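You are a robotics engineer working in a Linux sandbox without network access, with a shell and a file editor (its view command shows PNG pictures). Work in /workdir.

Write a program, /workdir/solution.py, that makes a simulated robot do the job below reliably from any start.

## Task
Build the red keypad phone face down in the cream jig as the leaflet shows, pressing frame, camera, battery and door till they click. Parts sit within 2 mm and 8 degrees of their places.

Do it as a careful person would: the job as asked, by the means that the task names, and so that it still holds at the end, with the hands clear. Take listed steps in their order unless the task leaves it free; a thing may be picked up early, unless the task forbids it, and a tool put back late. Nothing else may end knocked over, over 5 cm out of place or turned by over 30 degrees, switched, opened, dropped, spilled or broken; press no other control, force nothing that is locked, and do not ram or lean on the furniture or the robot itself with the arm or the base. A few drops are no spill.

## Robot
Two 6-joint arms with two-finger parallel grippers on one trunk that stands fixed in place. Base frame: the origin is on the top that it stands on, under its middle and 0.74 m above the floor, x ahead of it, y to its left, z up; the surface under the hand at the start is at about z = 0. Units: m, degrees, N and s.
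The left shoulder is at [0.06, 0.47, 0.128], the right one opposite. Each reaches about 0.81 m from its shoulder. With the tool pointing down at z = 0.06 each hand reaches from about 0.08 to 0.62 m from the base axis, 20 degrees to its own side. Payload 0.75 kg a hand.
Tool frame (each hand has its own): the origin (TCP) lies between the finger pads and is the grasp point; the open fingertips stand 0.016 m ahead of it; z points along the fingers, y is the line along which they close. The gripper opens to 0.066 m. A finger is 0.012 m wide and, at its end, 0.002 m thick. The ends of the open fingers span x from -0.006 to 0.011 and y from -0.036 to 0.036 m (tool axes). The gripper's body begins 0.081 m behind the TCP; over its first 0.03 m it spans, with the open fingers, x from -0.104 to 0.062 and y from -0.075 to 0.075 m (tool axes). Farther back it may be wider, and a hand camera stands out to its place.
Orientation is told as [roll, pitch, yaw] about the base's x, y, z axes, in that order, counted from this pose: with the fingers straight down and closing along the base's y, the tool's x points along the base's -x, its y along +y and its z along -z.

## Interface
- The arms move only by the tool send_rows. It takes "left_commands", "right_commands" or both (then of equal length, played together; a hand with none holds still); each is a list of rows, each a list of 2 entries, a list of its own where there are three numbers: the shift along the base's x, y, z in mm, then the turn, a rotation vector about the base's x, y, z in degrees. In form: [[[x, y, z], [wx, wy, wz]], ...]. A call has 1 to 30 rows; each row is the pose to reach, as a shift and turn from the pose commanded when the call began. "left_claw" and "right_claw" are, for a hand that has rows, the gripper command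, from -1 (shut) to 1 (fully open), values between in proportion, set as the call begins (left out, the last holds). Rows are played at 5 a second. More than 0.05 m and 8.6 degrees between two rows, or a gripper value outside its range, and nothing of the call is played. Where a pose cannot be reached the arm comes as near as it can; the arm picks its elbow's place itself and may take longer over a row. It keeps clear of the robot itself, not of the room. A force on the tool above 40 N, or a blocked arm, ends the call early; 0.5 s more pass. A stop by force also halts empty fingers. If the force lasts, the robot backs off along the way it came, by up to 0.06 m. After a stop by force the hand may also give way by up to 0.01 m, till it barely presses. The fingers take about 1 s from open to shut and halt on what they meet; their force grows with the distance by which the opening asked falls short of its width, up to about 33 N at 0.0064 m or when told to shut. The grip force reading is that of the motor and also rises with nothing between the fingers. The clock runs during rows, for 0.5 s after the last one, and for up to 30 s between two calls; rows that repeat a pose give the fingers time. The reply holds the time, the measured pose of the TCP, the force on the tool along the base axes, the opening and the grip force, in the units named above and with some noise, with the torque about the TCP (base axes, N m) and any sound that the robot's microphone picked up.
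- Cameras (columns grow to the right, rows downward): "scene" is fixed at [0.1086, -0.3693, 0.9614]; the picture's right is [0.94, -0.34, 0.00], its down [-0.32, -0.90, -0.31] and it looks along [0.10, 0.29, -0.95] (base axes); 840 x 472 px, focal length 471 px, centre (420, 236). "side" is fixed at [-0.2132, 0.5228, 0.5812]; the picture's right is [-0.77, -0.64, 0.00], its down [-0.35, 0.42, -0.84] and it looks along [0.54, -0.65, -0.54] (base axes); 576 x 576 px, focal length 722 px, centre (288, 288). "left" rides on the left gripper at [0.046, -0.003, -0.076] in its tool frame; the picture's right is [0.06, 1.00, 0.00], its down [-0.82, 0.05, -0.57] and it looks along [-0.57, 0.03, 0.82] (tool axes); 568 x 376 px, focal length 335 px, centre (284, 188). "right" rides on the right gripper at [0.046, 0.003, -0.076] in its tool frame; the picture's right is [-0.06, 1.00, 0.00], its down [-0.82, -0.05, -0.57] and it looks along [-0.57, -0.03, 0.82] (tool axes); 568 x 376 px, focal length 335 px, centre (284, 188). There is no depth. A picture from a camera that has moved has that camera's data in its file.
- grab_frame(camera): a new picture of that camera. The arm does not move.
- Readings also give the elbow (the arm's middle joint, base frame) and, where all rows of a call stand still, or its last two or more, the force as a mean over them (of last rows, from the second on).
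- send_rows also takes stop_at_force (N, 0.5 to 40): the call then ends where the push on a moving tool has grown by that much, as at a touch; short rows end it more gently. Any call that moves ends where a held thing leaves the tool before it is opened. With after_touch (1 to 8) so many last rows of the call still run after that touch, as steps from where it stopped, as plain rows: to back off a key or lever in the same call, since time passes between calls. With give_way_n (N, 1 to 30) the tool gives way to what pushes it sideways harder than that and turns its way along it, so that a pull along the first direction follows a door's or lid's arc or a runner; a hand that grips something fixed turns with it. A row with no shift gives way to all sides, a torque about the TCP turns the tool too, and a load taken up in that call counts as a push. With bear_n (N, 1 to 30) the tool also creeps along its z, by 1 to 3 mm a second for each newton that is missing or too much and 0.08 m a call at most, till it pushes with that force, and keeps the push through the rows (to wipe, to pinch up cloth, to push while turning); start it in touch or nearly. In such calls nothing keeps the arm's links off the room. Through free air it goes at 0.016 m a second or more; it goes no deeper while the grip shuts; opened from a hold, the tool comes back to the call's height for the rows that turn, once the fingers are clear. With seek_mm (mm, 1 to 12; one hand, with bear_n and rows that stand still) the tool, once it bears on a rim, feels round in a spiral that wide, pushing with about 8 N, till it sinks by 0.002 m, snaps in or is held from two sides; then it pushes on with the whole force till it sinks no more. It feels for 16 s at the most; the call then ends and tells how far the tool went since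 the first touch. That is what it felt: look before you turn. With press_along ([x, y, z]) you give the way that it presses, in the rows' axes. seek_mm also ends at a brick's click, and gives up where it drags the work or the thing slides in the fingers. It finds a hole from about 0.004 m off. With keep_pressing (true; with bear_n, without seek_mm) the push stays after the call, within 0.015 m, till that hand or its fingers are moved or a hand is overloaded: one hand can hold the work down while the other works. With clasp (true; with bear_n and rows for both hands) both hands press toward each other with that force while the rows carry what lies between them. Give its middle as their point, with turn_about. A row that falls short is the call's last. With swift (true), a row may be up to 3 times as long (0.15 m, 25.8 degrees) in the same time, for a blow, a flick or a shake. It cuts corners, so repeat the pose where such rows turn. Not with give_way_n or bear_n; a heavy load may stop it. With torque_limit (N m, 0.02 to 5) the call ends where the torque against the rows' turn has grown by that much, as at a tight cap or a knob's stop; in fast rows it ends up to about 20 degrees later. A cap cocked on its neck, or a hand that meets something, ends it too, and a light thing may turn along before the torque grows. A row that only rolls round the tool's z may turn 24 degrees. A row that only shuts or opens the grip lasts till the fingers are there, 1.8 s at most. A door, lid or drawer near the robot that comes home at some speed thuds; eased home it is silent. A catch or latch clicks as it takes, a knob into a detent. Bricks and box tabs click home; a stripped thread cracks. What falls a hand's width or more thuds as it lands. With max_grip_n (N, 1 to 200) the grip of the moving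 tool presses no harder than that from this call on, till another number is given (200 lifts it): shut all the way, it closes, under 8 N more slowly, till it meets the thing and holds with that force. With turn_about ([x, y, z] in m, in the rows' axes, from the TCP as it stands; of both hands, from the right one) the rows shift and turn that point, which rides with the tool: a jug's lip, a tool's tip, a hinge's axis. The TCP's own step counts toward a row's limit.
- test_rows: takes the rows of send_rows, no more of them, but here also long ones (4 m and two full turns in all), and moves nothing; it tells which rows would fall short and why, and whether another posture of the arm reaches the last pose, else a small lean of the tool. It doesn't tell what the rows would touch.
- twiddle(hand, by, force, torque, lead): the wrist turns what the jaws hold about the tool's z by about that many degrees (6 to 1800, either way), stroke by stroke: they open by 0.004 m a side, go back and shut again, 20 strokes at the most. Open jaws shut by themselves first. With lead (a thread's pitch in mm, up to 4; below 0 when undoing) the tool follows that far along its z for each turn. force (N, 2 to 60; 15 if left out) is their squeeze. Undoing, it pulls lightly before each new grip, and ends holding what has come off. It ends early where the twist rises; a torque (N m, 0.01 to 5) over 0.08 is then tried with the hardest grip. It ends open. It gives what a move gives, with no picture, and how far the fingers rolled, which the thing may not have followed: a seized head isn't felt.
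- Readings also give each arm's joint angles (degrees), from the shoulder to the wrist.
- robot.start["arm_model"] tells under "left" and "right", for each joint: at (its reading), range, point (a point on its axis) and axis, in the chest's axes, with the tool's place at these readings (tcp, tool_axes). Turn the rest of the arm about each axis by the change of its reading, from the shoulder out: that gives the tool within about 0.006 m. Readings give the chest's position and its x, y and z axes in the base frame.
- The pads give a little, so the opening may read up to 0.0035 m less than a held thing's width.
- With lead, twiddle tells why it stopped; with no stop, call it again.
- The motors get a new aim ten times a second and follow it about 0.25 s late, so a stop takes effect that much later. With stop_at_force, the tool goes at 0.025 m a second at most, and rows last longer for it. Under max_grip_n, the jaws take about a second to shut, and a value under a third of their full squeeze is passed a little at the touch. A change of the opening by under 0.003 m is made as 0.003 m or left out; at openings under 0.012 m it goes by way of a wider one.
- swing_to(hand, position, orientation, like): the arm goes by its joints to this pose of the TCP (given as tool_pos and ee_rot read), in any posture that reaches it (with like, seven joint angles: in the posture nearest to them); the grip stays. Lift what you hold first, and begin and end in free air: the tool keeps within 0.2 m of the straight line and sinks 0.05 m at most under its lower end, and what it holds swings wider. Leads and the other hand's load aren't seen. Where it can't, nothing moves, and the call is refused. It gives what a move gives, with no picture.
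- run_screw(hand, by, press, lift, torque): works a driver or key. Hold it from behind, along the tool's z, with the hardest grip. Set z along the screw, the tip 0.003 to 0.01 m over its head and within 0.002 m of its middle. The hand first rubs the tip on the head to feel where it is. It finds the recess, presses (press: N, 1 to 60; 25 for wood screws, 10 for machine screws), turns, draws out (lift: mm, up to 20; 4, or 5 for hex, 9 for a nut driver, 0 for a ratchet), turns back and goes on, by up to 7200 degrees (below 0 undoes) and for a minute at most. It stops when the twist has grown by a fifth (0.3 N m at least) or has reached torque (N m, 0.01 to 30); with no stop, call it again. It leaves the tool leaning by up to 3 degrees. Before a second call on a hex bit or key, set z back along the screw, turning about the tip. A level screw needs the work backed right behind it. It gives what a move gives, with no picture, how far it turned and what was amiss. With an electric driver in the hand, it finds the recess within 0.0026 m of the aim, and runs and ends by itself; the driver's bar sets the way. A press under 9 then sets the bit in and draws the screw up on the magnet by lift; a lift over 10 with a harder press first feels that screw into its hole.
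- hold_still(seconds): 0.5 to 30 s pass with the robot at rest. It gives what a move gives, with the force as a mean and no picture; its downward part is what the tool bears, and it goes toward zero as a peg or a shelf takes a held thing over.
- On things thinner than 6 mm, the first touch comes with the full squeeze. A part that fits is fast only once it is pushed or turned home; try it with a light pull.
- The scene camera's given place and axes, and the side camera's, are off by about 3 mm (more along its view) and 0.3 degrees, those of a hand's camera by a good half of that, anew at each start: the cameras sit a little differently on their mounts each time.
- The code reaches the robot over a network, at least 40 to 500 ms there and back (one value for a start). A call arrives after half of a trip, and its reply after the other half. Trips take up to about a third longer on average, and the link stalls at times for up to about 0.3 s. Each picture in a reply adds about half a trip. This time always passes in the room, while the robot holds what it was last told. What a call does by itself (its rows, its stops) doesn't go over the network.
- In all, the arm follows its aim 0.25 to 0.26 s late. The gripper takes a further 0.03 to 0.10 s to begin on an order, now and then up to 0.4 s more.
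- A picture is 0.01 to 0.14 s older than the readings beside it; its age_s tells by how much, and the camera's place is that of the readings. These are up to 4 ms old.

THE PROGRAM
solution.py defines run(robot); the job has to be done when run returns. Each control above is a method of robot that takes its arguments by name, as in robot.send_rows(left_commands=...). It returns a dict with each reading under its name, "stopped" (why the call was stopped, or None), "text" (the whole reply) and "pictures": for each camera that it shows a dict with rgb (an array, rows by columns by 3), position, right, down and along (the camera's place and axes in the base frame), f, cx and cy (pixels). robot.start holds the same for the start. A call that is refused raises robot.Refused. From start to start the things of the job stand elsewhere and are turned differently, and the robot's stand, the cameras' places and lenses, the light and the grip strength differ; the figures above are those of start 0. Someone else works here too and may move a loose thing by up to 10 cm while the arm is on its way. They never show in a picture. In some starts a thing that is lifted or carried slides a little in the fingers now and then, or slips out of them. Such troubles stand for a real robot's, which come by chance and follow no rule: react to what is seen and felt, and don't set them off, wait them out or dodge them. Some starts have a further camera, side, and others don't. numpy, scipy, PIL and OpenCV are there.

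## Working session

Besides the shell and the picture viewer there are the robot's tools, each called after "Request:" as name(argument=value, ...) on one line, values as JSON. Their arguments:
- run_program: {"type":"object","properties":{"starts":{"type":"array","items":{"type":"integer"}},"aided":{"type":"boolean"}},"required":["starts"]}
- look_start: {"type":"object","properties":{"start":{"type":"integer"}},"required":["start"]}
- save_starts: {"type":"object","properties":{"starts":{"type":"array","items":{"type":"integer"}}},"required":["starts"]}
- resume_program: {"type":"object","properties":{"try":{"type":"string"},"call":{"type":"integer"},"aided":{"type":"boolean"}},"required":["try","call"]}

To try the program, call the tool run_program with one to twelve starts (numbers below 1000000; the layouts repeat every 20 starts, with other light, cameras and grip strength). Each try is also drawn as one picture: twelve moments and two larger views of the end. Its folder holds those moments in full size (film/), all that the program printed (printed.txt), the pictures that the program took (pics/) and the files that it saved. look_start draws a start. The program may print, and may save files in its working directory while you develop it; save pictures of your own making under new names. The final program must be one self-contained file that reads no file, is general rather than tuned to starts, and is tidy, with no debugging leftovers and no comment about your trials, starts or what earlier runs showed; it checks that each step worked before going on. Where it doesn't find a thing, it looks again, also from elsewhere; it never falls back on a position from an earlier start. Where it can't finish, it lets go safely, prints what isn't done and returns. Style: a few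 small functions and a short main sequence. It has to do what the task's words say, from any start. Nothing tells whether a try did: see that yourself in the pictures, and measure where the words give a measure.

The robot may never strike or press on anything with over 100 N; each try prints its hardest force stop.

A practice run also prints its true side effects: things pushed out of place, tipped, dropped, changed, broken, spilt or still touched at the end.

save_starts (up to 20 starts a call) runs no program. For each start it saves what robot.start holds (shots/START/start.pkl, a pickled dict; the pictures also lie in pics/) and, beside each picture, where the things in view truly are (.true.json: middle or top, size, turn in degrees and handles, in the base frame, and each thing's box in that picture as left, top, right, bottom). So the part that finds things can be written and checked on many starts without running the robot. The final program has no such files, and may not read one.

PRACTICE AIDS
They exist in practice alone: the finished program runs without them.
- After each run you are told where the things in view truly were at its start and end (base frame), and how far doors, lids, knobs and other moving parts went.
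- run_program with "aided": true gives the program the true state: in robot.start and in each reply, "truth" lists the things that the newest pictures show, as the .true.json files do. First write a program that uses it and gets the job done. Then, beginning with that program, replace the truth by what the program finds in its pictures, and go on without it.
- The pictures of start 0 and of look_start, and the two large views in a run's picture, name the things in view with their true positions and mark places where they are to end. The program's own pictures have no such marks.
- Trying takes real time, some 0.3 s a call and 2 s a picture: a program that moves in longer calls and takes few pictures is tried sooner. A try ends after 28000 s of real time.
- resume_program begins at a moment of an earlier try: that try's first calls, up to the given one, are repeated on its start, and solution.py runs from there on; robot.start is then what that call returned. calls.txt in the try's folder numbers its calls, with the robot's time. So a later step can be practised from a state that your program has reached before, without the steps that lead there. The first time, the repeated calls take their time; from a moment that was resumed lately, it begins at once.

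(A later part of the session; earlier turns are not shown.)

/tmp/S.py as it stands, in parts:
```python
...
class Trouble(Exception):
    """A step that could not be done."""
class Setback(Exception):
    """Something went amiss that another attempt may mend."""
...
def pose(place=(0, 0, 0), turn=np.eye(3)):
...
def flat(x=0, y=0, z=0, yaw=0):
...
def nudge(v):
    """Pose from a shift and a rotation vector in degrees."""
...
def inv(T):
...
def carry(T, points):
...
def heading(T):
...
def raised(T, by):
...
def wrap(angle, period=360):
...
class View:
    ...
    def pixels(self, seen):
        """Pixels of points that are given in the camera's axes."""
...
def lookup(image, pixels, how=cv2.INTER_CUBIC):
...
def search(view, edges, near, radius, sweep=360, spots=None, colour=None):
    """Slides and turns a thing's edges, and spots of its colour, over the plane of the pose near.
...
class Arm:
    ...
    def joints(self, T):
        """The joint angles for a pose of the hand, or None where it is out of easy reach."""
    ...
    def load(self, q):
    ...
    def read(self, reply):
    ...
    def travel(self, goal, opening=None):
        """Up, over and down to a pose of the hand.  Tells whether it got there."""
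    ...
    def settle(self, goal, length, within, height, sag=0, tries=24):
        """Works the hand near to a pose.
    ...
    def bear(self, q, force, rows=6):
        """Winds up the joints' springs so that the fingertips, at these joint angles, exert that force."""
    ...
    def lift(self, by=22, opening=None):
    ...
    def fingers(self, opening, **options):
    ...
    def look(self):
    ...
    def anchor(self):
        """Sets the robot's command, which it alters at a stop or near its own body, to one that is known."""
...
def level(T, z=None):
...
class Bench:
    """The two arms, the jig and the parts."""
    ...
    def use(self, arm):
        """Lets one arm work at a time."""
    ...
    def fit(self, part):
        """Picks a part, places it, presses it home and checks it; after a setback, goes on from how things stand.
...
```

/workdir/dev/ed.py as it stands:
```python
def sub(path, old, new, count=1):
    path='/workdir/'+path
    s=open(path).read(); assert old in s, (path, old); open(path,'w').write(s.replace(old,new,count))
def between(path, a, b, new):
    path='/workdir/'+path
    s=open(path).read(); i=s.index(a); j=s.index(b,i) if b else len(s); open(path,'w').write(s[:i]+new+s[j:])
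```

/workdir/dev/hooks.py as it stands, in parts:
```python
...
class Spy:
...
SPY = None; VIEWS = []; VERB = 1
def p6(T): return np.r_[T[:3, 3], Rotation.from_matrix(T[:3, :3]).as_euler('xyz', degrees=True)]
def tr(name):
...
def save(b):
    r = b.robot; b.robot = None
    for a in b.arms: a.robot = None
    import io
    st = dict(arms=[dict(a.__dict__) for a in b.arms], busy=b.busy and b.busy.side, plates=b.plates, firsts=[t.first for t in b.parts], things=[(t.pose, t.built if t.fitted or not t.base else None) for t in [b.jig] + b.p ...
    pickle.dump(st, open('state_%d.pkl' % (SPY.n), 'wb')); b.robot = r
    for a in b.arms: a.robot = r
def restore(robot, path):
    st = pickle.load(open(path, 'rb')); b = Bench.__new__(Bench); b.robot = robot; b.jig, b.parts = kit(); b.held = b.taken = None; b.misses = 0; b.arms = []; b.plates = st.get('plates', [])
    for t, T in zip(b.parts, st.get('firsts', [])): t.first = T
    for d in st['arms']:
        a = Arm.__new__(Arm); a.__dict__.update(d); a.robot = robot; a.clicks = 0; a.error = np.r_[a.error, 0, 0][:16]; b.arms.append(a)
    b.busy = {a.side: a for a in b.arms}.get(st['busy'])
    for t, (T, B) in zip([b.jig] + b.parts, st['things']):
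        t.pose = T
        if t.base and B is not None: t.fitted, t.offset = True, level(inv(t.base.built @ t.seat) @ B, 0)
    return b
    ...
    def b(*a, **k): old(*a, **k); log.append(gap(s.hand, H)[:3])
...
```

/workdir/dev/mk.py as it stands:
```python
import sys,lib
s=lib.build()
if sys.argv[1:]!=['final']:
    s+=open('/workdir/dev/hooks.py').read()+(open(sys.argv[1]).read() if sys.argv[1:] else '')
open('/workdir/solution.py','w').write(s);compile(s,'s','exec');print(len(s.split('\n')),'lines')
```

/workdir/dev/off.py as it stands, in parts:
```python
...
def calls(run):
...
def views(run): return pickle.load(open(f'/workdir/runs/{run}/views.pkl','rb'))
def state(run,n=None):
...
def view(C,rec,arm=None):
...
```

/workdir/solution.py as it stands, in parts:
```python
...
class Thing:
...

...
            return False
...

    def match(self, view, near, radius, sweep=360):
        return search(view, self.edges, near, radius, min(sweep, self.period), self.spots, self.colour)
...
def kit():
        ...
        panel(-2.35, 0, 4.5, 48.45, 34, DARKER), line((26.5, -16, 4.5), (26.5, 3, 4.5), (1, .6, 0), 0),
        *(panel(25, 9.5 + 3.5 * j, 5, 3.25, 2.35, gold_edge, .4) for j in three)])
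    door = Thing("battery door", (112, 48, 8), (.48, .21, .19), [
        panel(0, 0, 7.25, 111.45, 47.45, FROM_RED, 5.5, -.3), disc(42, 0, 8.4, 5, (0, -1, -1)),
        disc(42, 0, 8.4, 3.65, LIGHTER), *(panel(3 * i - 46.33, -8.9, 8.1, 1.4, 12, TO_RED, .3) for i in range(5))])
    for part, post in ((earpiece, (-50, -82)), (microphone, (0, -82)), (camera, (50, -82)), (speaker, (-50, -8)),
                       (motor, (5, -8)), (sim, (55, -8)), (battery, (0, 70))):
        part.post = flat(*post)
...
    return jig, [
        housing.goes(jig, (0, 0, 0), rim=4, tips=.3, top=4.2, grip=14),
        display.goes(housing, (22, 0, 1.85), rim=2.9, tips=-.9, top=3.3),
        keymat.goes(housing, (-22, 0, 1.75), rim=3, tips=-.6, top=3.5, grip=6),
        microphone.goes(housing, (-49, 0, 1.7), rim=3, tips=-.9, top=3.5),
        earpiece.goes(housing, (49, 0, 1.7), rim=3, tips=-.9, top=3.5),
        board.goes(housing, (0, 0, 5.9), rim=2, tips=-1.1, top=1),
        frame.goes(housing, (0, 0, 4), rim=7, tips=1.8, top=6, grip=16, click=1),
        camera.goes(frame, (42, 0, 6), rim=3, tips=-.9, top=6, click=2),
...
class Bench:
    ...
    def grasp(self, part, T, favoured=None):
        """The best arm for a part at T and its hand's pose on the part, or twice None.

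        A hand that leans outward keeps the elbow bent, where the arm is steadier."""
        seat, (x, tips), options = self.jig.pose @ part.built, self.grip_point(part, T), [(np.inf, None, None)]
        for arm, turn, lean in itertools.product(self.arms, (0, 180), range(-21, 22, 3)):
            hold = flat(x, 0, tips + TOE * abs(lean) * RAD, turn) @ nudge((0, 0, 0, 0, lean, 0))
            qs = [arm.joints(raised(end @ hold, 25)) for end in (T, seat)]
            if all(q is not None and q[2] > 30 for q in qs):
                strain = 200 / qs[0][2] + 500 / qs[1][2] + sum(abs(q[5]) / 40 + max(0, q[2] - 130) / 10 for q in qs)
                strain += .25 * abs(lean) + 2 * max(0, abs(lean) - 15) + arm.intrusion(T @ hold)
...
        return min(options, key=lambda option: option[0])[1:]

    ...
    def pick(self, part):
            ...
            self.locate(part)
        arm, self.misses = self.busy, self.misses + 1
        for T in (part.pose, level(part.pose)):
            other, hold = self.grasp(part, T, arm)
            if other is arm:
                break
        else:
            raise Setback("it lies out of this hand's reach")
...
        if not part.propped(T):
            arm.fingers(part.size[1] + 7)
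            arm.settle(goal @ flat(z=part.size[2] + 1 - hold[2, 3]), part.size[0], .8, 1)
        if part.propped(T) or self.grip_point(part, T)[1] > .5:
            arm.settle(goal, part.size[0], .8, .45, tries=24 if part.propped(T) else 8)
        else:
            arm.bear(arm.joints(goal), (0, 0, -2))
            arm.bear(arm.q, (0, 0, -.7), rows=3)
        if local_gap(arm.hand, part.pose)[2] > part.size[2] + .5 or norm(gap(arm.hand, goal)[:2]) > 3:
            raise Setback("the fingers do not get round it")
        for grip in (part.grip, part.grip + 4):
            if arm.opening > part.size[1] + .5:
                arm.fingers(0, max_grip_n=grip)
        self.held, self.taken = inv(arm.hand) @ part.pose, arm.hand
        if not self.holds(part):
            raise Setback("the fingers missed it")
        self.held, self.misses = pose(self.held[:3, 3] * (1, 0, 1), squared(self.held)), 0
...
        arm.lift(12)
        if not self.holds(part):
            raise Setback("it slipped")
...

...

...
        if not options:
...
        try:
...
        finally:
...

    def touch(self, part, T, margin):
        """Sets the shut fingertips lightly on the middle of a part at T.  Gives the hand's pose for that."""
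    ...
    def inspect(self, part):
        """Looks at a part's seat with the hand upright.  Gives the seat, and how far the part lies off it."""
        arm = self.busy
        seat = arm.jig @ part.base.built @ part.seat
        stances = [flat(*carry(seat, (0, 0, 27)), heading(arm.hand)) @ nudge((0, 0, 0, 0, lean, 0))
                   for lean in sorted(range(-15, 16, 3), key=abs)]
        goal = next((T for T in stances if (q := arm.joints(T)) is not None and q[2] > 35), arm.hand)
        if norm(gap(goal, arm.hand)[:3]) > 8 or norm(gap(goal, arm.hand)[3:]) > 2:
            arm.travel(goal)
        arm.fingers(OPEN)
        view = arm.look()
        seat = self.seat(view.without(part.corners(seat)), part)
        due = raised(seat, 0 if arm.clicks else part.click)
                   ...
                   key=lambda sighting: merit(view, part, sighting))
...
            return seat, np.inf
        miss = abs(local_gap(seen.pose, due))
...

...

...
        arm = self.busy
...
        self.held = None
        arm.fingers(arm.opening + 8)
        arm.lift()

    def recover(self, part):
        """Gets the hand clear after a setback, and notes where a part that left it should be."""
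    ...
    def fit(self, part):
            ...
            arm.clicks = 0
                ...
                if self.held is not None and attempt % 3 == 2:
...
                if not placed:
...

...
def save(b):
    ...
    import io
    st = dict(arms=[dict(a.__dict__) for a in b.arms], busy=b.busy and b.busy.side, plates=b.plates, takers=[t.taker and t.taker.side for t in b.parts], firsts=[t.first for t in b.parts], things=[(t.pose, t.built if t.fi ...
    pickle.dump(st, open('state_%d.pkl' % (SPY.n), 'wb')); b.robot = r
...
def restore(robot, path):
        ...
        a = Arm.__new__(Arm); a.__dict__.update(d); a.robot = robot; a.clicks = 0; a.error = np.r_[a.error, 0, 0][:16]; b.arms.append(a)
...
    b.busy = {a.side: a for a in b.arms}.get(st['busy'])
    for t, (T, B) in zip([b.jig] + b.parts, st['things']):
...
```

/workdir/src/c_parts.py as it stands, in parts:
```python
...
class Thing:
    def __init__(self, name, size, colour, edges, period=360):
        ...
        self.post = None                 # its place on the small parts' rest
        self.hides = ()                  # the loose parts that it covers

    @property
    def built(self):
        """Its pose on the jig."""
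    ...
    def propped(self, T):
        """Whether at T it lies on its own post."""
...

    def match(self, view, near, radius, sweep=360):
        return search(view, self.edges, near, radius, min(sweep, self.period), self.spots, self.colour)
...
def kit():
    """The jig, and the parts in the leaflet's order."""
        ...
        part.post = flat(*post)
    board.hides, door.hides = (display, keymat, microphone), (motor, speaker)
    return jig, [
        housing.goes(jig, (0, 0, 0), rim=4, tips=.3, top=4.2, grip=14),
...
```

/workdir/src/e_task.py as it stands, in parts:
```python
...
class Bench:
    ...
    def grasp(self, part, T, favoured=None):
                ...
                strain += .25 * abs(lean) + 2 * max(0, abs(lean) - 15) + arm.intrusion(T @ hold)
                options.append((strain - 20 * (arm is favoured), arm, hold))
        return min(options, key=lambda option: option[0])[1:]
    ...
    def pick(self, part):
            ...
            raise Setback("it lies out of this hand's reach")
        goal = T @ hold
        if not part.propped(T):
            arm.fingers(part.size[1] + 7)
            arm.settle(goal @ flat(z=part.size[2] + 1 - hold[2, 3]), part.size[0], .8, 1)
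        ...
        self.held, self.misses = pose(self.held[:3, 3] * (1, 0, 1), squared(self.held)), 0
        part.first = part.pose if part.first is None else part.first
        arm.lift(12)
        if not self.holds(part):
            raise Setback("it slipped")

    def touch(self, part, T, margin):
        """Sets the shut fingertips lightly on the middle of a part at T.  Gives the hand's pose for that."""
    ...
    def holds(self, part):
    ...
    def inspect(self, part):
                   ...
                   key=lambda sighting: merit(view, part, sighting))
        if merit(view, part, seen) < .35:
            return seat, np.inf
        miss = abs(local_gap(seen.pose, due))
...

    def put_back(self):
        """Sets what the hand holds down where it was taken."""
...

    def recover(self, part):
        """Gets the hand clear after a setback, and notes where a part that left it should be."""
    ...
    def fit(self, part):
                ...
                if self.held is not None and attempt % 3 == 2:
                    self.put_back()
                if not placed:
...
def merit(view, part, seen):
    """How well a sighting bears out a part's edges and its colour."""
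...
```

View /workdir/dev/a.png

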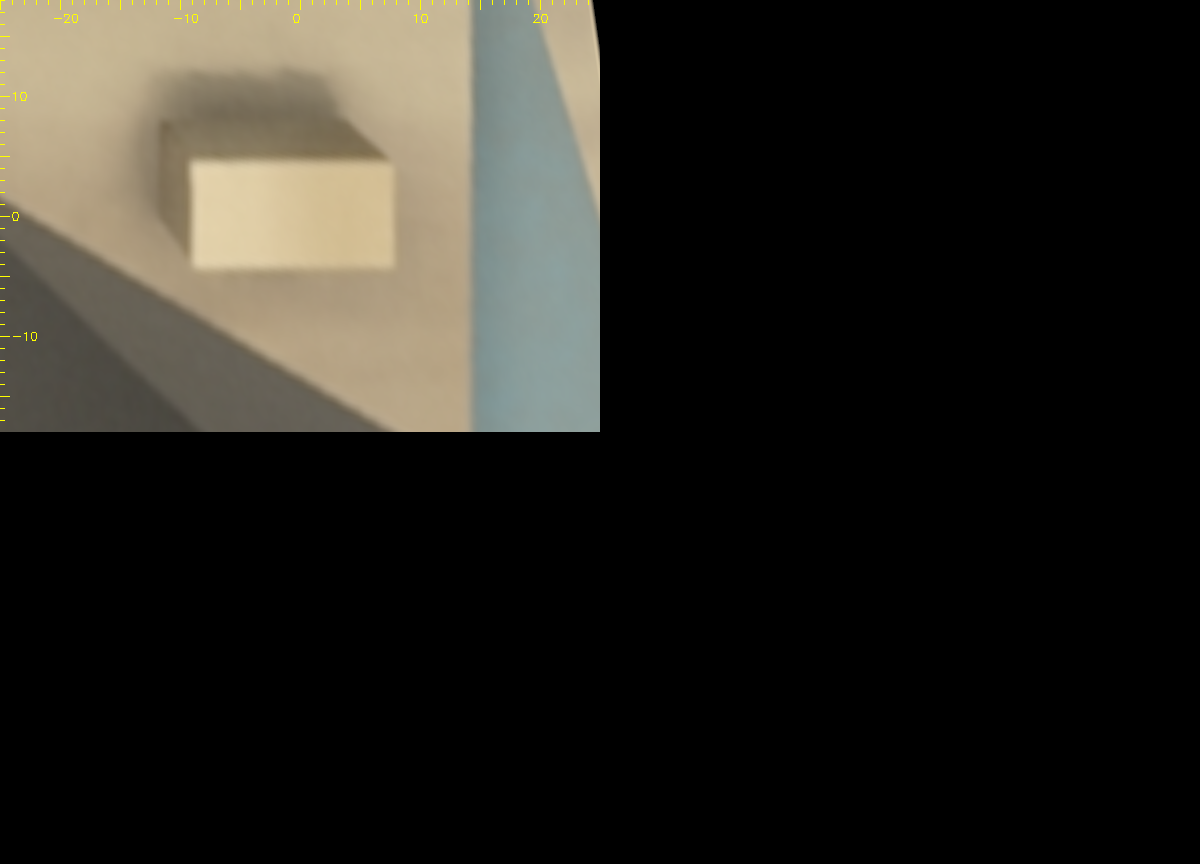

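```bash
cd /workdir/dev; cat > /tmp/e6.py <<'E'
import sys; sys.path.insert(0,'/workdir/dev')
from ed import *
sub('src/c_parts.py', """        self.hides = ()                  # the loose parts that it covers
""", """        self.hides = ()                  # the loose parts that it covers
        self.stripe = None               # how far from its middle a blue stripe marks its top
        self.taker = None                # the arm that first took it
""")
sub('src/c_parts.py', '''    def match(self, view''', '''    def overturned(self, view, T):
        """Whether a view shows its stripe at neither end."""
        if self.stripe is None:
            return False
        spots = carry(inv(view.pose) @ T, [(x * self.stripe, y, 0) for x in (-1, 1) for y in (-4, 0, 4)])
        red, _, blue = lookup(view.image, view.pixels(spots)[None])[0].T
        return not np.any(blue > red + .02)

    def match(self, view''')
sub('src/c_parts.py', "    board.hides, door.hides = (display, keymat, microphone), (motor, speaker)\n", "    board.hides, door.hides, sim.stripe = (display, keymat, microphone), (motor, speaker), 8.5\n")
sub('src/e_task.py', "options.append((strain - 20 * (arm is favoured), arm, hold))", "options.append((strain - 20 * (arm is (favoured or part.taker)), arm, hold))")
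sub('src/e_task.py', """        goal = T @ hold
        if not part.propped(T):
""", """        goal, overturned = T @ hold, part.taker and part.overturned(arm.look(), part.pose)
        if not part.propped(T):
""")
sub('src/e_task.py', """        part.first = part.pose if part.first is None else part.first
        arm.lift(12)
        if not self.holds(part):
            raise Setback("it slipped")
""", """        if not part.taker:
            part.first, part.taker = part.pose, arm
        arm.lift(12)
        if not self.holds(part):
            raise Setback("it slipped")
        if overturned:
            self.turn_over(part)
            raise Setback("it lay upside down")

    def turn_over(self, part):
        """Turns a card over on its post.  The hand takes it anew, leaning one way, leans the other way, and
        sweeps the card's lower end against the post, so that it swings round between the fingers."""
        def stance(post, lean, x=0, z=0):
            return post @ nudge((x, 0, z, 0, lean, 0)) @ flat(z=-4)

        arm, options = self.busy, []
        for turn, lean in itertools.product((0, 180), range(-40, -15, 4)):
            post = part.first @ flat(yaw=turn)
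            ends = stance(post, lean), stance(post, lean + 56, -20, 6)
            if all(arm.joints(T) is not None for T in ends):
                options.append((sum(map(arm.intrusion, ends)) + abs(lean + 28), post, lean))
        if not options:
            raise Trouble("the %s lies upside down" % part.name)
        _, post, lean = min(options, key=lambda option: option[0])
        self.put_down(post @ flat(yaw=heading(self.held)) @ inv(self.held))
        part.pose = post
        arm.travel(raised(stance(post, lean), 12))
        arm.settle(stance(post, lean), part.size[0], .8, .6)
        try:
            arm.fingers(0, max_grip_n=2)
            arm.lift(14)
            arm.travel(stance(post, lean + 56, -22, 14))
            for x, z in ((-22, 6), (-18, 6), (-14, 7), (-10, 8), (-6, 7.5), (-3, 5.5), (-1, 2.5)):
                arm.settle(stance(post, lean + 56, x, z), 0, 1, .8, tries=6)
        finally:
            arm.fingers(part.size[1] + 8)
""")
sub('src/e_task.py', "        if merit(view, part, seen) < .35:\n", "        if merit(view, part, seen) < .35 or part.overturned(view, seen.pose):\n")
between('src/e_task.py', "    def put_back(self):", "    def recover(self", '''    def put_down(self, goal):
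        """Lets go of what the hand holds, with the hand at that pose."""
        arm = self.busy
        arm.travel(raised(goal, 8))
        arm.settle(raised(goal, 1), 0, 1, 1, tries=8)
        self.held = None
        arm.fingers(arm.opening + 8)
        arm.lift()

''')
sub('src/e_task.py', "self.put_back()", "self.put_down(self.taken)", 2)
sub('dev/hooks.py', "    b.busy = {a.side: a", "    for t, s in zip(b.parts, st.get('takers', [])): t.taker = {a.side: a for a in b.arms}.get(s)\n    b.busy = {a.side: a")
sub('dev/hooks.py', "plates=b.plates,", "plates=b.plates, takers=[t.taker and t.taker.side for t in b.parts],")
E
python /tmp/e6.py; cat > /tmp/c5.py <<'E'
import sys,re; sys.path.insert(0,'/workdir/dev')
from off import *
jig,parts=S.kit();p=parts[10]
for f in sorted(glob.glob('/workdir/runs/04[3-9]*/printed.txt')):
    run=f.split('/')[3];L=open(f).read().split('\n')
    try: i=next(i for i,l in enumerate(L) if l.startswith('FIT') and 'SIM' in l)
    except StopIteration: continue
    n=int(re.search(r'#(\d+)',L[i]).group(1));C=calls(run);A,st=state(run,n);rec=[r for r in views(run) if r[0]<=n][-1];arm=A[rec[1]];v=view(C,rec,arm)
    T=st['things'][11][0];spots=S.carry(S.inv(v.pose)@T,[(x*8.5,y,0) for x in(-1,1) for y in(-4,0,4)]);c=S.lookup(v.image,v.pixels(spots)[None])[0]
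    print(run,'%.2f'%(c[:,2]-c[:,0]).max(),end='; ')
E
python /tmp/c5.py; grep -n "DROP.*SIM" -A3 ../runs/049_start45/printed.txt | cut -c1-100; sed -n 590,597p ../runs/049_start45/calls.txt; ls ../runs/049_start45/
```

```text
043_start10 0.30; 043_start11 0.30; 043_start13 0.28; 043_start14 0.34; 043_start15 0.35; 043_start17 0.25; 043_start19 0.24; 043_start21 0.28; 044_start22 -0.21; 044_start31 0.26; 044_start33 0.27; 044_start39 0.24; 045_start40 0.29; 045_start41 0.29; 045_start42 0.50; 045_start44 0.23; 045_start45 0.28; 045_start46 0.28; 045_start53 0.27; 047_start47 0.29; 047_start48 0.33; 047_start49 0.27; 047_start52 0.28; 047_start54 0.28; 047_start55 0.23; 047_start56 0.25; 047_start57 0.25; 047_start58 0.40; 047_start62 0.26; 049_start43 0.24; 049_start45 -0.21; 049_start46 0.29; 049_start50 -0.22; 229:DROP #592 SIM card f 0.18 [ 293.61 -199.55   48.55 -104.92] true [ 261. -186.    8.    9.  -61. 
230-Setback with the SIM card: dropped on purpose
231-   rec #597 SIM card 0.70 [ 254.53 -187.55    4.63   -0.14   -3.64  -59.16]
232-   rec #600 SIM card 0.67 [ 257.88 -187.94    9.31   -0.04   -2.67  -61.52]
590 908.2 s send_rows
591 909.0 s send_rows
592 909.0 s grab_frame
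593 910.0 s send_rows
594 911.2 s send_rows
595 912.0 s swing_to
596 915.3 s send_rows
597 915.3 s grab_frame
calls.pkl
calls.txt
film
film.png
pics
printed.txt
solution.py
state_106.pkl
state_161.pkl
state_210.pkl
state_249.pkl
state_283.pkl
state_337.pkl
state_478.pkl
state_509.pkl
state_545.pkl
state_577.pkl
state_630.pkl
state_677.pkl
state_724.pkl
views.pkl  File "/tmp/e6.py", line 39
    sweeps the card's lower end against the post, so that it swings round between the fingers."""
                   ^
SyntaxError: unterminated string literal (detected at line 39)
```

```bash
cd /workdir/dev; python - <<'E'
s=open('/tmp/e6.py').read()
s=s.replace('''""", """        if not part.taker:''','''""", \'\'\'        if not part.taker:''').replace('''            arm.fingers(part.size[1] + 8)
""")''','''            arm.fingers(part.size[1] + 8)
\'\'\')''')
open('/tmp/e6.py','w').write(s)
E
python /tmp/e6.py; cat > x13.py <<'E'
BASE = 595; RUN, ST, END = '049_start45', 577, 630
def main(robot):
    b = restore(robot, '/workdir/runs/%s/state_%d.pkl' % (RUN, ST)); arm = b.busy = b.arms[1]; arm.read(robot.start)
    arm.command = arm.q.copy(); arm.lift(5); arm.anchor()
    p = b.parts[10]; p.first = pickle.load(open('/workdir/runs/%s/state_%d.pkl' % (RUN, END), 'rb'))['firsts'][10]; p.taker = arm; p.pose = level(arm.hand, 8)
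    b.fit(p); b.use(None)
_to = Bench.turn_over
def turn_over(s, p):
    arm = s.busy; old = arm.settle
    def settle(*a, **k):
        r = old(*a, **k); arm.look(); T = {t['name']: t for t in SPY.last['truth']}; t = T.get('small parts rest')
        print('     step', p6(inv(p.first) @ arm.hand).round(1), 'op %.1f' % arm.opening, 'grip', arm.reply['right_grasp_force'], 'card', tr(p.name), 'plate', t and (t['centre'], t['yaw'])); return r
    arm.settle = settle
    try: return _to(s, p)
    finally: del arm.settle
Bench.turn_over = turn_over
E
python mk.py x13.py
```

```text
1389 lines
```

Request:
resume_program(try="049_start45", call=595, aided=true)

```text
start 45: the program ran to its end; ended at 2663 s after 1051 calls; force stops 0; side effects: none; picture: runs/050_start45/film.png
truly, at the start (base frame, m): front housing middle [0.232, 0.215, 0.02], turned -89.0 degrees; rubber keymat middle [0.31, 0.253, 0.018], turned -89.0 degrees; display module middle [0.311, 0.177, 0.018], turned -89.0 degrees; earpiece middle [0.25, -0.12, 0.018], turned -107.0 degrees; microphone middle [0.236, -0.168, 0.018], turned -107.0 degrees; keypad circuit board middle [0.39, 0.217, 0.017], turned -89.0 degrees; loudspeaker middle [0.321, -0.142, 0.018], turned -107.0 degrees; vibration motor middle [0.305, -0.195, 0.018], turned -107.0 degrees; sim card middle [0.29, -0.243, 0.016], turned -107.0 degrees; middle frame middle [0.353, 0.044, 0.005], turned -89.0 degrees; camera module middle [0.221, -0.216, 0.019], turned -107.0 degrees; keypad battery middle [0.381, -0.213, 0.019], turned -107.0 degrees; battery door middle [0.441, 0.045, 0.004], turned -107.0 degrees; small parts rest middle [0.314, -0.192, 0.008], turned -107.0 degrees; housing parts rest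 middle [0.312, 0.216, 0.008], turned -89.0 degrees; button cap middle [0.34, 0.365, 0.015], turned -90.0 degrees
truly, at the end (base frame, m): front housing middle [0.26, 0.01, 0.016], turned -90.0 degrees; rubber keymat middle [0.26, 0.032, 0.015], turned -90.0 degrees; display module middle [0.259, -0.012, 0.015], turned -90.0 degrees; earpiece middle [0.259, -0.04, 0.015], turned -90.0 degrees; microphone middle [0.259, 0.059, 0.015], turned -90.0 degrees; keypad circuit board middle [0.259, 0.01, 0.018], turned -90.0 degrees; loudspeaker middle [0.25, 0.05, 0.024], turned -91.0 degrees; vibration motor middle [0.271, 0.05, 0.023], turned -91.0 degrees; sim card middle [0.295, -0.23, 0.021], turned 162.0 degrees; middle frame middle [0.26, 0.01, 0.02], turned -90.0 degrees; camera module middle [0.26, -0.032, 0.024], turned -90.0 degrees; keypad battery middle [0.369, -0.223, 0.019], turned -106.0 degrees; battery door middle [0.441, 0.045, 0.004], turned -107.0 degrees; small parts rest middle [0.3, -0.204, 0.008], turned -107.0 degrees; charge indicator middle [0.235, 0.365, 0.014], turned -90.0 degrees; torch module middle [0.29, 0.365, 0.014], turned -90.0 degrees
```

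```bash
cd /workdir; grep -E "step|Setback|located|picked|FIT|Trace|Error|!" runs/050_start45/printed.txt | head -40 | cut -c1-200
```

```text
 located #602 SIM card right [ 257.71 -187.73    8.32  -61.41] true [ 261. -186.    8.    9.  -61.  180.]
     step [-1.8  0.5  1.4  0.1  0.2  0.1] op 14.6 grip 6.7 card [ 290. -242.   18.   18.   73.  180.] plate ([0.314, -0.192, 0.008], -107.0)
     step [  1.1  -0.1  -3.9   0.1 -27.9  -0. ] op 22.4 grip 0.0 card [ 290. -242.   16.   17.   73.  180.] plate ([0.314, -0.192, 0.008], -107.0)
     step [-23.5   0.3   2.1   0.3  27.9   0.3] op 14.6 grip 4.1 card [ 296. -222.   12.   33.   73.  124.] plate ([0.314, -0.192, 0.008], -107.0)
     step [-19.4   0.2   1.8   0.4  28.1   0.6] op 14.6 grip 3.5 card [ 295. -226.   12.   33.   73.  124.] plate ([0.314, -0.192, 0.008], -107.0)
     step [-15.    0.1   3.3   0.5  28.1   0.4] op 14.6 grip 3.7 card [ 294. -230.   13.   35.   73.  124.] plate ([0.313, -0.195, 0.008], -107.0)
     step [-12.2  -1.    4.9   0.2  28.2   0.3] op 14.6 grip 3.4 card [ 292. -233.   15.   36.   73.  124.] plate ([0.311, -0.2, 0.008], -107.0)
     step [-7.4 -0.   3.3  0.4 28.2  0.3] op 14.6 grip 4.0 card [ 291. -238.   14.   35.   73.  124.] plate ([0.31, -0.202, 0.008], -106.0)
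     step [-4.7  0.9  1.7  0.6 28.4  0.3] op 14.6 grip 3.9 card [ 292. -241.   12.   33.   73.  124.] plate ([0.309, -0.205, 0.008], -106.0)
     step [-2.4 -0.7 -1.2  0.6 28.5  0.6] op 14.6 grip 3.6 card [ 289. -242.    9.   30.   73.  124.] plate ([0.308, -0.207, 0.008], -106.0)
Setback with the SIM card: it lay upside down
 located #658 SIM card right [ 286.19 -238.91    8.18   73.85] true [ 291. -237.    8.    9.   75.  180.]
     step [ 0.4 -1.   2.3 -0.   0.1 -0.1] op 14.6 grip 4.9 card [ 289. -241.   18.   20.   72.  179.] plate ([0.308, -0.207, 0.008], -106.0)
     step [  2.6  -0.6  -4.1  -0.3 -28.5   0.1] op 22.4 grip 0.1 card [ 290. -237.    8.    9.   77.  180.] plate ([0.308, -0.207, 0.008], -106.0)
   ! #683 send_rows stopped in row 3 (right hand): the held thing left the tool; the commanded pose is now the measured one ['stopped in row 3 (right hand): the held thing left the tool; the commanded
Setback with the SIM card: stopped in row 3 (right hand): the held thing left the tool; the commanded pose is now the measured one
 located #709 SIM card right [ 285.91 -239.46    8.85   76.06] true [ 290. -237.    8.    9.   77.  180.]
     step [-0.4  0.7  0.2  0.1  0.2  0. ] op 15.0 grip 3.1 card [ 292. -238.   16.   18.   73.  177.] plate ([0.307, -0.207, 0.008], -106.0)
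     step [  2.1  -0.7  -3.5   0.  -28.2  -0.4] op 22.8 grip 0.1 card [ 292. -237.    8.    9.   76.  180.] plate ([0.307, -0.207, 0.008], -106.0)
     step [-24.4  -0.3   2.8   0.2  27.9   0.3] op 0.0 grip 24.8 card [ 292. -238.    8.    9.   76.  180.] plate ([0.307, -0.208, 0.008], -106.0)
     step [-20.1   1.    3.1   0.4  28.4  -0. ] op 0.0 grip 24.7 card [ 292. -238.    8.    9.   76.  180.] plate ([0.307, -0.208, 0.008], -106.0)
     step [-15.5   0.7   3.    0.4  28.1   0.3] op 0.0 grip 25.4 card [ 292. -238.    8.    9.   76.  180.] plate ([0.307, -0.208, 0.008], -106.0)
     step [-11.9   0.6   4.4   0.4  28.3   0.2] op 0.0 grip 25.6 card [ 292. -238.    8.    9.   76.  180.] plate ([0.307, -0.208, 0.008], -106.0)
     step [-8.6 -0.6  4.6  0.3 28.5  0.3] op 0.0 grip 25.1 card [ 292. -238.    8.    9.   76.  180.] plate ([0.307, -0.208, 0.008], -106.0)
     step [-4.7 -0.6  2.   0.3 28.4  0.2] op 0.0 grip 25.0 card [ 292. -238.    8.    9.   76.  180.] plate ([0.307, -0.208, 0.008], -106.0)
     step [-2.   0.1 -1.9  0.4 28.4  0.2] op 0.0 grip 25.2 card [ 292. -238.    8.    9.   76.  180.] plate ([0.307, -0.208, 0.008], -106.0)
Setback with the SIM card: it lay upside down
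 located #774 SIM card right [ 287.67 -240.43    8.72   74.85] true [ 292. -238.    8.    9.   76.  180.]
     step [-0.4 -0.6  1.   0.  -0.4 -0.1] op 15.0 grip 2.5 card [ 290. -240.   17.   18.   72.  179.] plate ([0.307, -0.208, 0.008], -106.0)
     step [  2.1  -0.3  -3.9  -0.1 -28.1   0. ] op 22.8 grip 0.0 card [ 290. -239.    8.   17.   73.  161.] plate ([0.307, -0.208, 0.008], -106.0)
     step [-23.3   0.9   2.7   0.2  27.9   0.1] op 14.6 grip 3.5 card [ 299. -218.   17.   32.   72.  143.] plate ([0.307, -0.208, 0.008], -106.0)
     step [-20.4  -0.2   2.1   0.3  28.1   0.4] op 14.6 grip 3.8 card [ 297. -220.   16.   32.   72.  143.] plate ([0.307, -0.208, 0.008], -106.0)
     step [-15.9   0.4   4.2   0.2  28.2   0.2] op 14.6 grip 3.8 card [ 296. -225.   18.   34.   72.  143.] plate ([0.307, -0.208, 0.008], -106.0)
     step [-11.8  -0.3   4.9   0.   28.2   0. ] op 14.6 grip 4.0 card [ 294. -229.   19.   35.   72.  143.] plate ([0.307, -0.208, 0.008], -106.0)
     step [-7.3 -0.7  3.8  0.2 28.2  0.2] op 14.6 grip 3.7 card [ 292. -233.   18.   34.   72.  143.] plate ([0.307, -0.208, 0.008], -106.0)
     step [-5.1 -0.3  2.2  0.1 28.4  0.2] op 14.6 grip 4.0 card [ 292. -235.   16.   32.   72.  142.] plate ([0.307, -0.208, 0.008], -106.0)
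     step [-2.7  0.7 -1.3  0.3 28.4  0.2] op 14.6 grip 3.2 card [ 292. -238.   13.   29.   72.  142.] plate ([0.307, -0.208, 0.008], -106.0)
Setback with the SIM card: it lay upside down
 located #836 SIM card right [ 288.61 -237.12    8.87 -109.34] true [ 293. -235.    8.    9.   71.  180.]
     step [-0.4  0.6  0.6 -0.   0.2 -0. ] op 15.0 grip 3.0 card [ 290. -243.   17.   18. -107.  180.] plate ([0.307, -0.208, 0.008], -106.0)
```

```bash
cd /workdir/dev; cat > /tmp/e7.py <<'E'
import sys; sys.path.insert(0,'/workdir/dev')
from ed import *
between('src/e_task.py', "    def turn_over(self, part):", "    def touch(self", '''    def turn_over(self, part):
        """Turns a card over in two tilts, held by its ends: from its post to lean on that, and on past upright."""
        arm, length = self.busy, part.size[0]
        self.put_down(min((part.first @ flat(yaw=turn) @ inv(self.held) for turn in (0, 180)),
                          key=lambda T: abs(wrap(heading(T) - heading(arm.hand)))))
        part.pose = part.first
        post = min((part.first @ flat(yaw=turn) for turn in (90, -90)), key=lambda T: abs(heading(T)))
        for x, z, lean in ((0, .4, -31), (6.5, -1, 31), (6.5, -1.5, -31), (22, -1, 31)):
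            goal = post @ nudge((x, 0, z, 0, lean, 0)) @ flat(z=-2.5)
            arm.travel(raised(goal, 14), length + 10 if lean < 0 else None)
            arm.settle(raised(goal, 4), length, .8, 1.5)
            arm.settle(goal, length, .6, .5)
            arm.fingers(0 if lean < 0 else length + 10, max_grip_n=part.grip)
            arm.lift(16)

''')
E
python /tmp/e7.py; cat >> x13.py <<'E'
def turn_over(s, p):
    global NT
    NT += 1
    if NT > 2: raise Trouble('enough')
    arm = s.busy; old = arm.fingers
    def fingers(*a, **k):
        old(*a, **k); arm.look(); T = {t['name']: t for t in SPY.last['truth']}; t = T.get('small parts rest')
        print('     step', SPY.n, p6(inv(p.first @ flat(yaw=90)) @ arm.hand).round(1), 'op %.1f' % arm.opening, 'grip', arm.reply['right_grasp_force'], 'card', tr(p.name), 'plate', t and (t['centre'], t['yaw']))
    arm.fingers = fingers
    try: return _to(s, p)
    finally: del arm.fingers
NT = 0; Bench.turn_over = turn_over
E
python mk.py x13.py
```

```text
1388 lines
```

Request:
resume_program(try="049_start45", call=595, aided=true)

```text
start 45: the program ran to its end; ended at 1085 s after 113 calls; force stops 0; side effects: none; picture: runs/051_start45/film.png
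truly, at the start (base frame, m): front housing middle [0.232, 0.215, 0.02], turned -89.0 degrees; rubber keymat middle [0.31, 0.253, 0.018], turned -89.0 degrees; display module middle [0.311, 0.177, 0.018], turned -89.0 degrees; earpiece middle [0.25, -0.12, 0.018], turned -107.0 degrees; microphone middle [0.236, -0.168, 0.018], turned -107.0 degrees; keypad circuit board middle [0.39, 0.217, 0.017], turned -89.0 degrees; loudspeaker middle [0.321, -0.142, 0.018], turned -107.0 degrees; vibration motor middle [0.305, -0.195, 0.018], turned -107.0 degrees; sim card middle [0.29, -0.243, 0.016], turned -107.0 degrees; middle frame middle [0.353, 0.044, 0.005], turned -89.0 degrees; camera module middle [0.221, -0.216, 0.019], turned -107.0 degrees; keypad battery middle [0.381, -0.213, 0.019], turned -107.0 degrees; battery door middle [0.441, 0.045, 0.004], turned -107.0 degrees; small parts rest middle [0.314, -0.192, 0.008], turned -107.0 degrees; housing parts rest middle [0.312, 0.216, 0.008], turned -89.0 degrees; button cap middle [0.34, 0.365, 0.015], turned -90.0 degrees
truly, at the end (base frame, m): front housing middle [0.26, 0.01, 0.016], turned -90.0 degrees; loudspeaker middle [0.25, 0.05, 0.024], turned -91.0 degrees; sim card middle [0.259, 0.009, 0.022], turned -90.0 degrees; middle frame middle [0.26, 0.01, 0.02], turned -90.0 degrees; camera module middle [0.26, -0.032, 0.024], turned -90.0 degrees; keypad battery middle [0.377, -0.222, 0.019], turned -107.0 degrees; battery door middle [0.441, 0.045, 0.004], turned -107.0 degrees; charge indicator middle [0.235, 0.365, 0.014], turned -90.0 degrees; torch module middle [0.29, 0.365, 0.014], turned -90.0 degrees; spring plate middle [0.24, 0.46, 0.018], turned -90.0 degrees; copper contact plate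 middle [0.318, 0.46, 0.021], turned -90.0 degrees; button cap middle [0.34, 0.365, 0.015], turned -90.0 degrees; circuit parts rest middle [0.318, 0.425, 0.008], turned -90.0 degrees; port cover middle [0.395, 0.365, 0.02], turned -90.0 degrees; charging board middle [0.396, 0.46, 0.021], turned -90.0 degrees; housing parts rest middle [0.312, 0.217, 0.008], turned -90.0 degrees
```

```bash
cd /workdir; grep -E "step|Setback|located|picked|FIT|Trace|Error|!|settle" runs/051_start45/printed.txt | head -44 | cut -c1-200
```

```text
 located #602 SIM card right [ 257.65 -187.75    8.42  -61.4 ] true [ 261. -186.    8.    9.  -61.  180.]
   settle True 2 calls [ 0.12 -0.34 -0.14 -0.2   0.01  0.34]
   settle True 2 calls [-0.04 -0.33 -0.5   0.06  0.15 -0.26]
     step 615 [ 1.   0.7  0.6 -0.1  0.1 89.8] op 22.4 grip 0.1 card [ 290. -243.   16.   17. -108.  180.] plate ([0.313, -0.193, 0.008], -107.0)
   settle True 2 calls [-0.24  0.12  0.44 -0.13  0.08 -0.18]
   settle True 4 calls [-0.43 -0.13  0.43  0.09  0.16 -0.05]
     step 625 [  0.5  -0.7  -1.7   0.  -30.7  -0.3] op 24.5 grip 6.7 card [ 290. -244.   16.   17. -108.  180.] plate ([0.313, -0.193, 0.008], -107.0)
   settle True 6 calls [-0.06 -0.54 -0.64 -0.05 -0.1   0.24]
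   settle True 1 calls [-0.1   0.57  0.48  0.33 -0.41  0.18]
     step 636 [ 4.6 -0.2 -2.3  0.2 30.8  0.2] op 34.3 grip 0.1 card [ 303. -247.    8.    9. -107.  180.] plate ([0.313, -0.193, 0.008], -107.0)
   settle True 4 calls [ 1.13  0.65  0.86 -0.05  0.21  0.27]
   settle True 13 calls [ 0.03 -0.11 -0.32 -0.05  0.18 -0.19]
     step 657 [  7.8  -0.4  -4.   -0.1 -30.7  -0.1] op 17.0 grip 4.6 card [ 303. -247.    8.    9. -107.  180.] plate ([0.313, -0.193, 0.008], -107.0)
   ! #659 send_rows stopped in row 6 (right hand): the held thing left the tool; the commanded pose is now the measured one ['stopped in row 6 (right hand): the held thing left the tool; the commanded
Setback with the SIM card: stopped in row 6 (right hand): the held thing left the tool; the commanded pose is now the measured one
 located #666 SIM card right [ 303.02 -264.54    8.83  -42.46] true [ 307. -262.    8.    9.  -42.    0.]
   settle True 2 calls [-0.03  0.14  0.47 -0.14 -0.06  0.23]
 picked #674 width 14.6 force 4.3 hold [  0.13  -0.     0.32   0.    -0.03 180.  ]
   settle True 2 calls [-0.67 -0.14 -0.01 -0.2  -0.02  0.19]
   settle True 2 calls [-0.16 -0.22 -0.77 -0.14  0.24  0.16]
   settle True 4 calls [-0.33 -0.19 -0.11 -0.01  0.11  0.03]
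   settle True 6 calls [-0.24  0.02 -0.19  0.05  0.24  0.04]
   settle True 2 calls [ 0.2   0.26 -0.55  0.15  0.09 -0.21]
FIT #706 t1080 SIM card
```

```bash
cd /workdir/dev; cat > /tmp/e8.py <<'E'
import sys; sys.path.insert(0,'/workdir/dev')
from ed import *
between('src/e_task.py', "        post = min((part.first @ flat(yaw=turn) for turn in (90, -90))", "    def touch(self", '''        middle = post = min((part.first @ flat(yaw=turn) for turn in (90, -90)), key=lambda T: abs(heading(T)))
        for taking, giving, beside in ((-40, 34, 4.8), (-25, 30, 22)):
            goal = middle @ nudge((0, 0, 0, 0, taking, 0)) @ flat(z=-2.5)
            arm.travel(raised(goal, 14), length + 10)
            arm.settle(goal, length, .6, .5)
            arm.fingers(0, max_grip_n=part.grip)
            arm.lift(16)
            goal = post @ nudge((beside, 0, -1, 0, giving, 0)) @ flat(z=-2.5)
            arm.travel(raised(goal, 14))
            arm.settle(raised(goal, 8), length, .5, 1.5)
            arm.bear(arm.joints(goal), (0, 0, -1.5))
            arm.bear(arm.q, (0, 0, -.3), rows=3)
            middle = pose(carry(arm.hand, (0, 0, 2.5)), post[:3, :3])
            arm.fingers(length + 10)
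            arm.lift(16)

''')
E
python /tmp/e8.py; sed -i 's/if NT > 2: raise/if NT > 1: raise/' x13.py; python mk.py x13.py
```

```text
1395 lines
```

Request:
resume_program(try="049_start45", call=595, aided=true)

```text
start 45: the program ran to its end; ended at 1065 s after 96 calls; force stops 0; side effects: none; picture: runs/052_start45/film.png
truly, at the start (base frame, m): front housing middle [0.232, 0.215, 0.02], turned -89.0 degrees; rubber keymat middle [0.31, 0.253, 0.018], turned -89.0 degrees; display module middle [0.311, 0.177, 0.018], turned -89.0 degrees; earpiece middle [0.25, -0.12, 0.018], turned -107.0 degrees; microphone middle [0.236, -0.168, 0.018], turned -107.0 degrees; keypad circuit board middle [0.39, 0.217, 0.017], turned -89.0 degrees; loudspeaker middle [0.321, -0.142, 0.018], turned -107.0 degrees; vibration motor middle [0.305, -0.195, 0.018], turned -107.0 degrees; sim card middle [0.29, -0.243, 0.016], turned -107.0 degrees; middle frame middle [0.353, 0.044, 0.005], turned -89.0 degrees; camera module middle [0.221, -0.216, 0.019], turned -107.0 degrees; keypad battery middle [0.381, -0.213, 0.019], turned -107.0 degrees; battery door middle [0.441, 0.045, 0.004], turned -107.0 degrees; small parts rest middle [0.314, -0.192, 0.008], turned -107.0 degrees; housing parts rest middle [0.312, 0.216, 0.008], turned -89.0 degrees; button cap middle [0.34, 0.365, 0.015], turned -90.0 degrees
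truly, at the end (base frame, m): front housing middle [0.26, 0.01, 0.016], turned -90.0 degrees; loudspeaker middle [0.25, 0.05, 0.024], turned -91.0 degrees; sim card middle [0.26, 0.009, 0.022], turned -90.0 degrees; middle frame middle [0.26, 0.01, 0.02], turned -90.0 degrees; camera module middle [0.26, -0.032, 0.024], turned -90.0 degrees; keypad battery middle [0.379, -0.214, 0.019], turned -106.0 degrees; battery door middle [0.441, 0.045, 0.004], turned -107.0 degrees; charge indicator middle [0.235, 0.365, 0.014], turned -90.0 degrees; torch module middle [0.29, 0.365, 0.014], turned -90.0 degrees; spring plate middle [0.24, 0.46, 0.018], turned -90.0 degrees; copper contact plate middle [0.318, 0.46, 0.021], turned -90.0 degrees; button cap middle [0.34, 0.365, 0.015], turned -90.0 degrees; circuit parts rest middle [0.318, 0.425, 0.008], turned -90.0 degrees; port cover middle [0.395, 0.365, 0.02], turned -90.0 degrees; charging board middle [0.396, 0.46, 0.021], turned -90.0 degrees; housing parts rest middle [0.312, 0.217, 0.008], turned -90.0 degrees
```

```bash
cd /workdir; grep -E "step|Setback|located|picked|FIT|Trace|Error|!|settle" runs/052_start45/printed.txt | head -24 | cut -c1-200
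```

```text
 located #602 SIM card right [ 257.65 -187.73    8.45  -61.29] true [ 261. -186.    8.    9.  -61.  180.]
   settle True 3 calls [-0.48 -0.12  0.56  0.01  0.14  0.01]
   settle True 3 calls [ 0.08  0.78  0.29 -0.07  0.07  0.05]
     step 617 [-1.  -0.5  1.7  0.   0.3 90.1] op 22.4 grip 0.0 card [ 289. -242.   16.   17. -107.  180.] plate ([0.314, -0.193, 0.008], -107.0)
   settle True 4 calls [-0.32 -0.31  0.01  0.09 -0.05 -0.31]
     step 625 [  1.2  -0.2  -2.2   0.5 -40.   -0.5] op 24.5 grip 6.8 card [ 289. -243.   16.   17. -108.  180.] plate ([0.314, -0.193, 0.008], -107.0)
   settle True 11 calls [ 0.88  0.43 -1.03  0.22 -0.3  -0.13]
     step 642 [ 6.5 -1.5 -4.9 -0.4 33.1  0. ] op 34.3 grip 0.6 card [ 303. -248.    8.    9. -107.  180.] plate ([0.314, -0.193, 0.008], -107.0)
   settle True 6 calls [ 0.28  0.33 -0.17  0.35 -0.05 -0.37]
     step 652 [  8.1  -0.8  -4.1   0.5 -25.1  -0.4] op 17.0 grip 4.4 card [ 302. -250.    8.    9. -107.  180.] plate ([0.313, -0.194, 0.008], -107.0)
   ! #654 send_rows stopped in row 6 (right hand): the held thing left the tool; the commanded pose is now the measured one ['stopped in row 6 (right hand): the held thing left the tool; the commanded
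Setback with the SIM card: stopped in row 6 (right hand): the held thing left the tool; the commanded pose is now the measured one
 located #661 SIM card right [ 300.53 -261.65    8.53 -131.2 ] true [ 305. -259.    8.    9. -130.    0.]
   settle True 1 calls [ 0.74 -0.27  0.86 -0.07 -0.18  0.02]
 picked #668 width 14.6 force 5.6 hold [ -1.88   0.     0.03   0.    -0.47 180.  ]
   settle True 1 calls [ 0.47  0.24 -1.03  0.03 -0.01 -0.09]
   settle True 2 calls [-0.13 -0.16  0.37  0.01 -0.03  0.08]
   settle True 4 calls [ 0.72  0.35 -1.2  -0.04 -0.07  0.05]
FIT #689 t1060 SIM card
```

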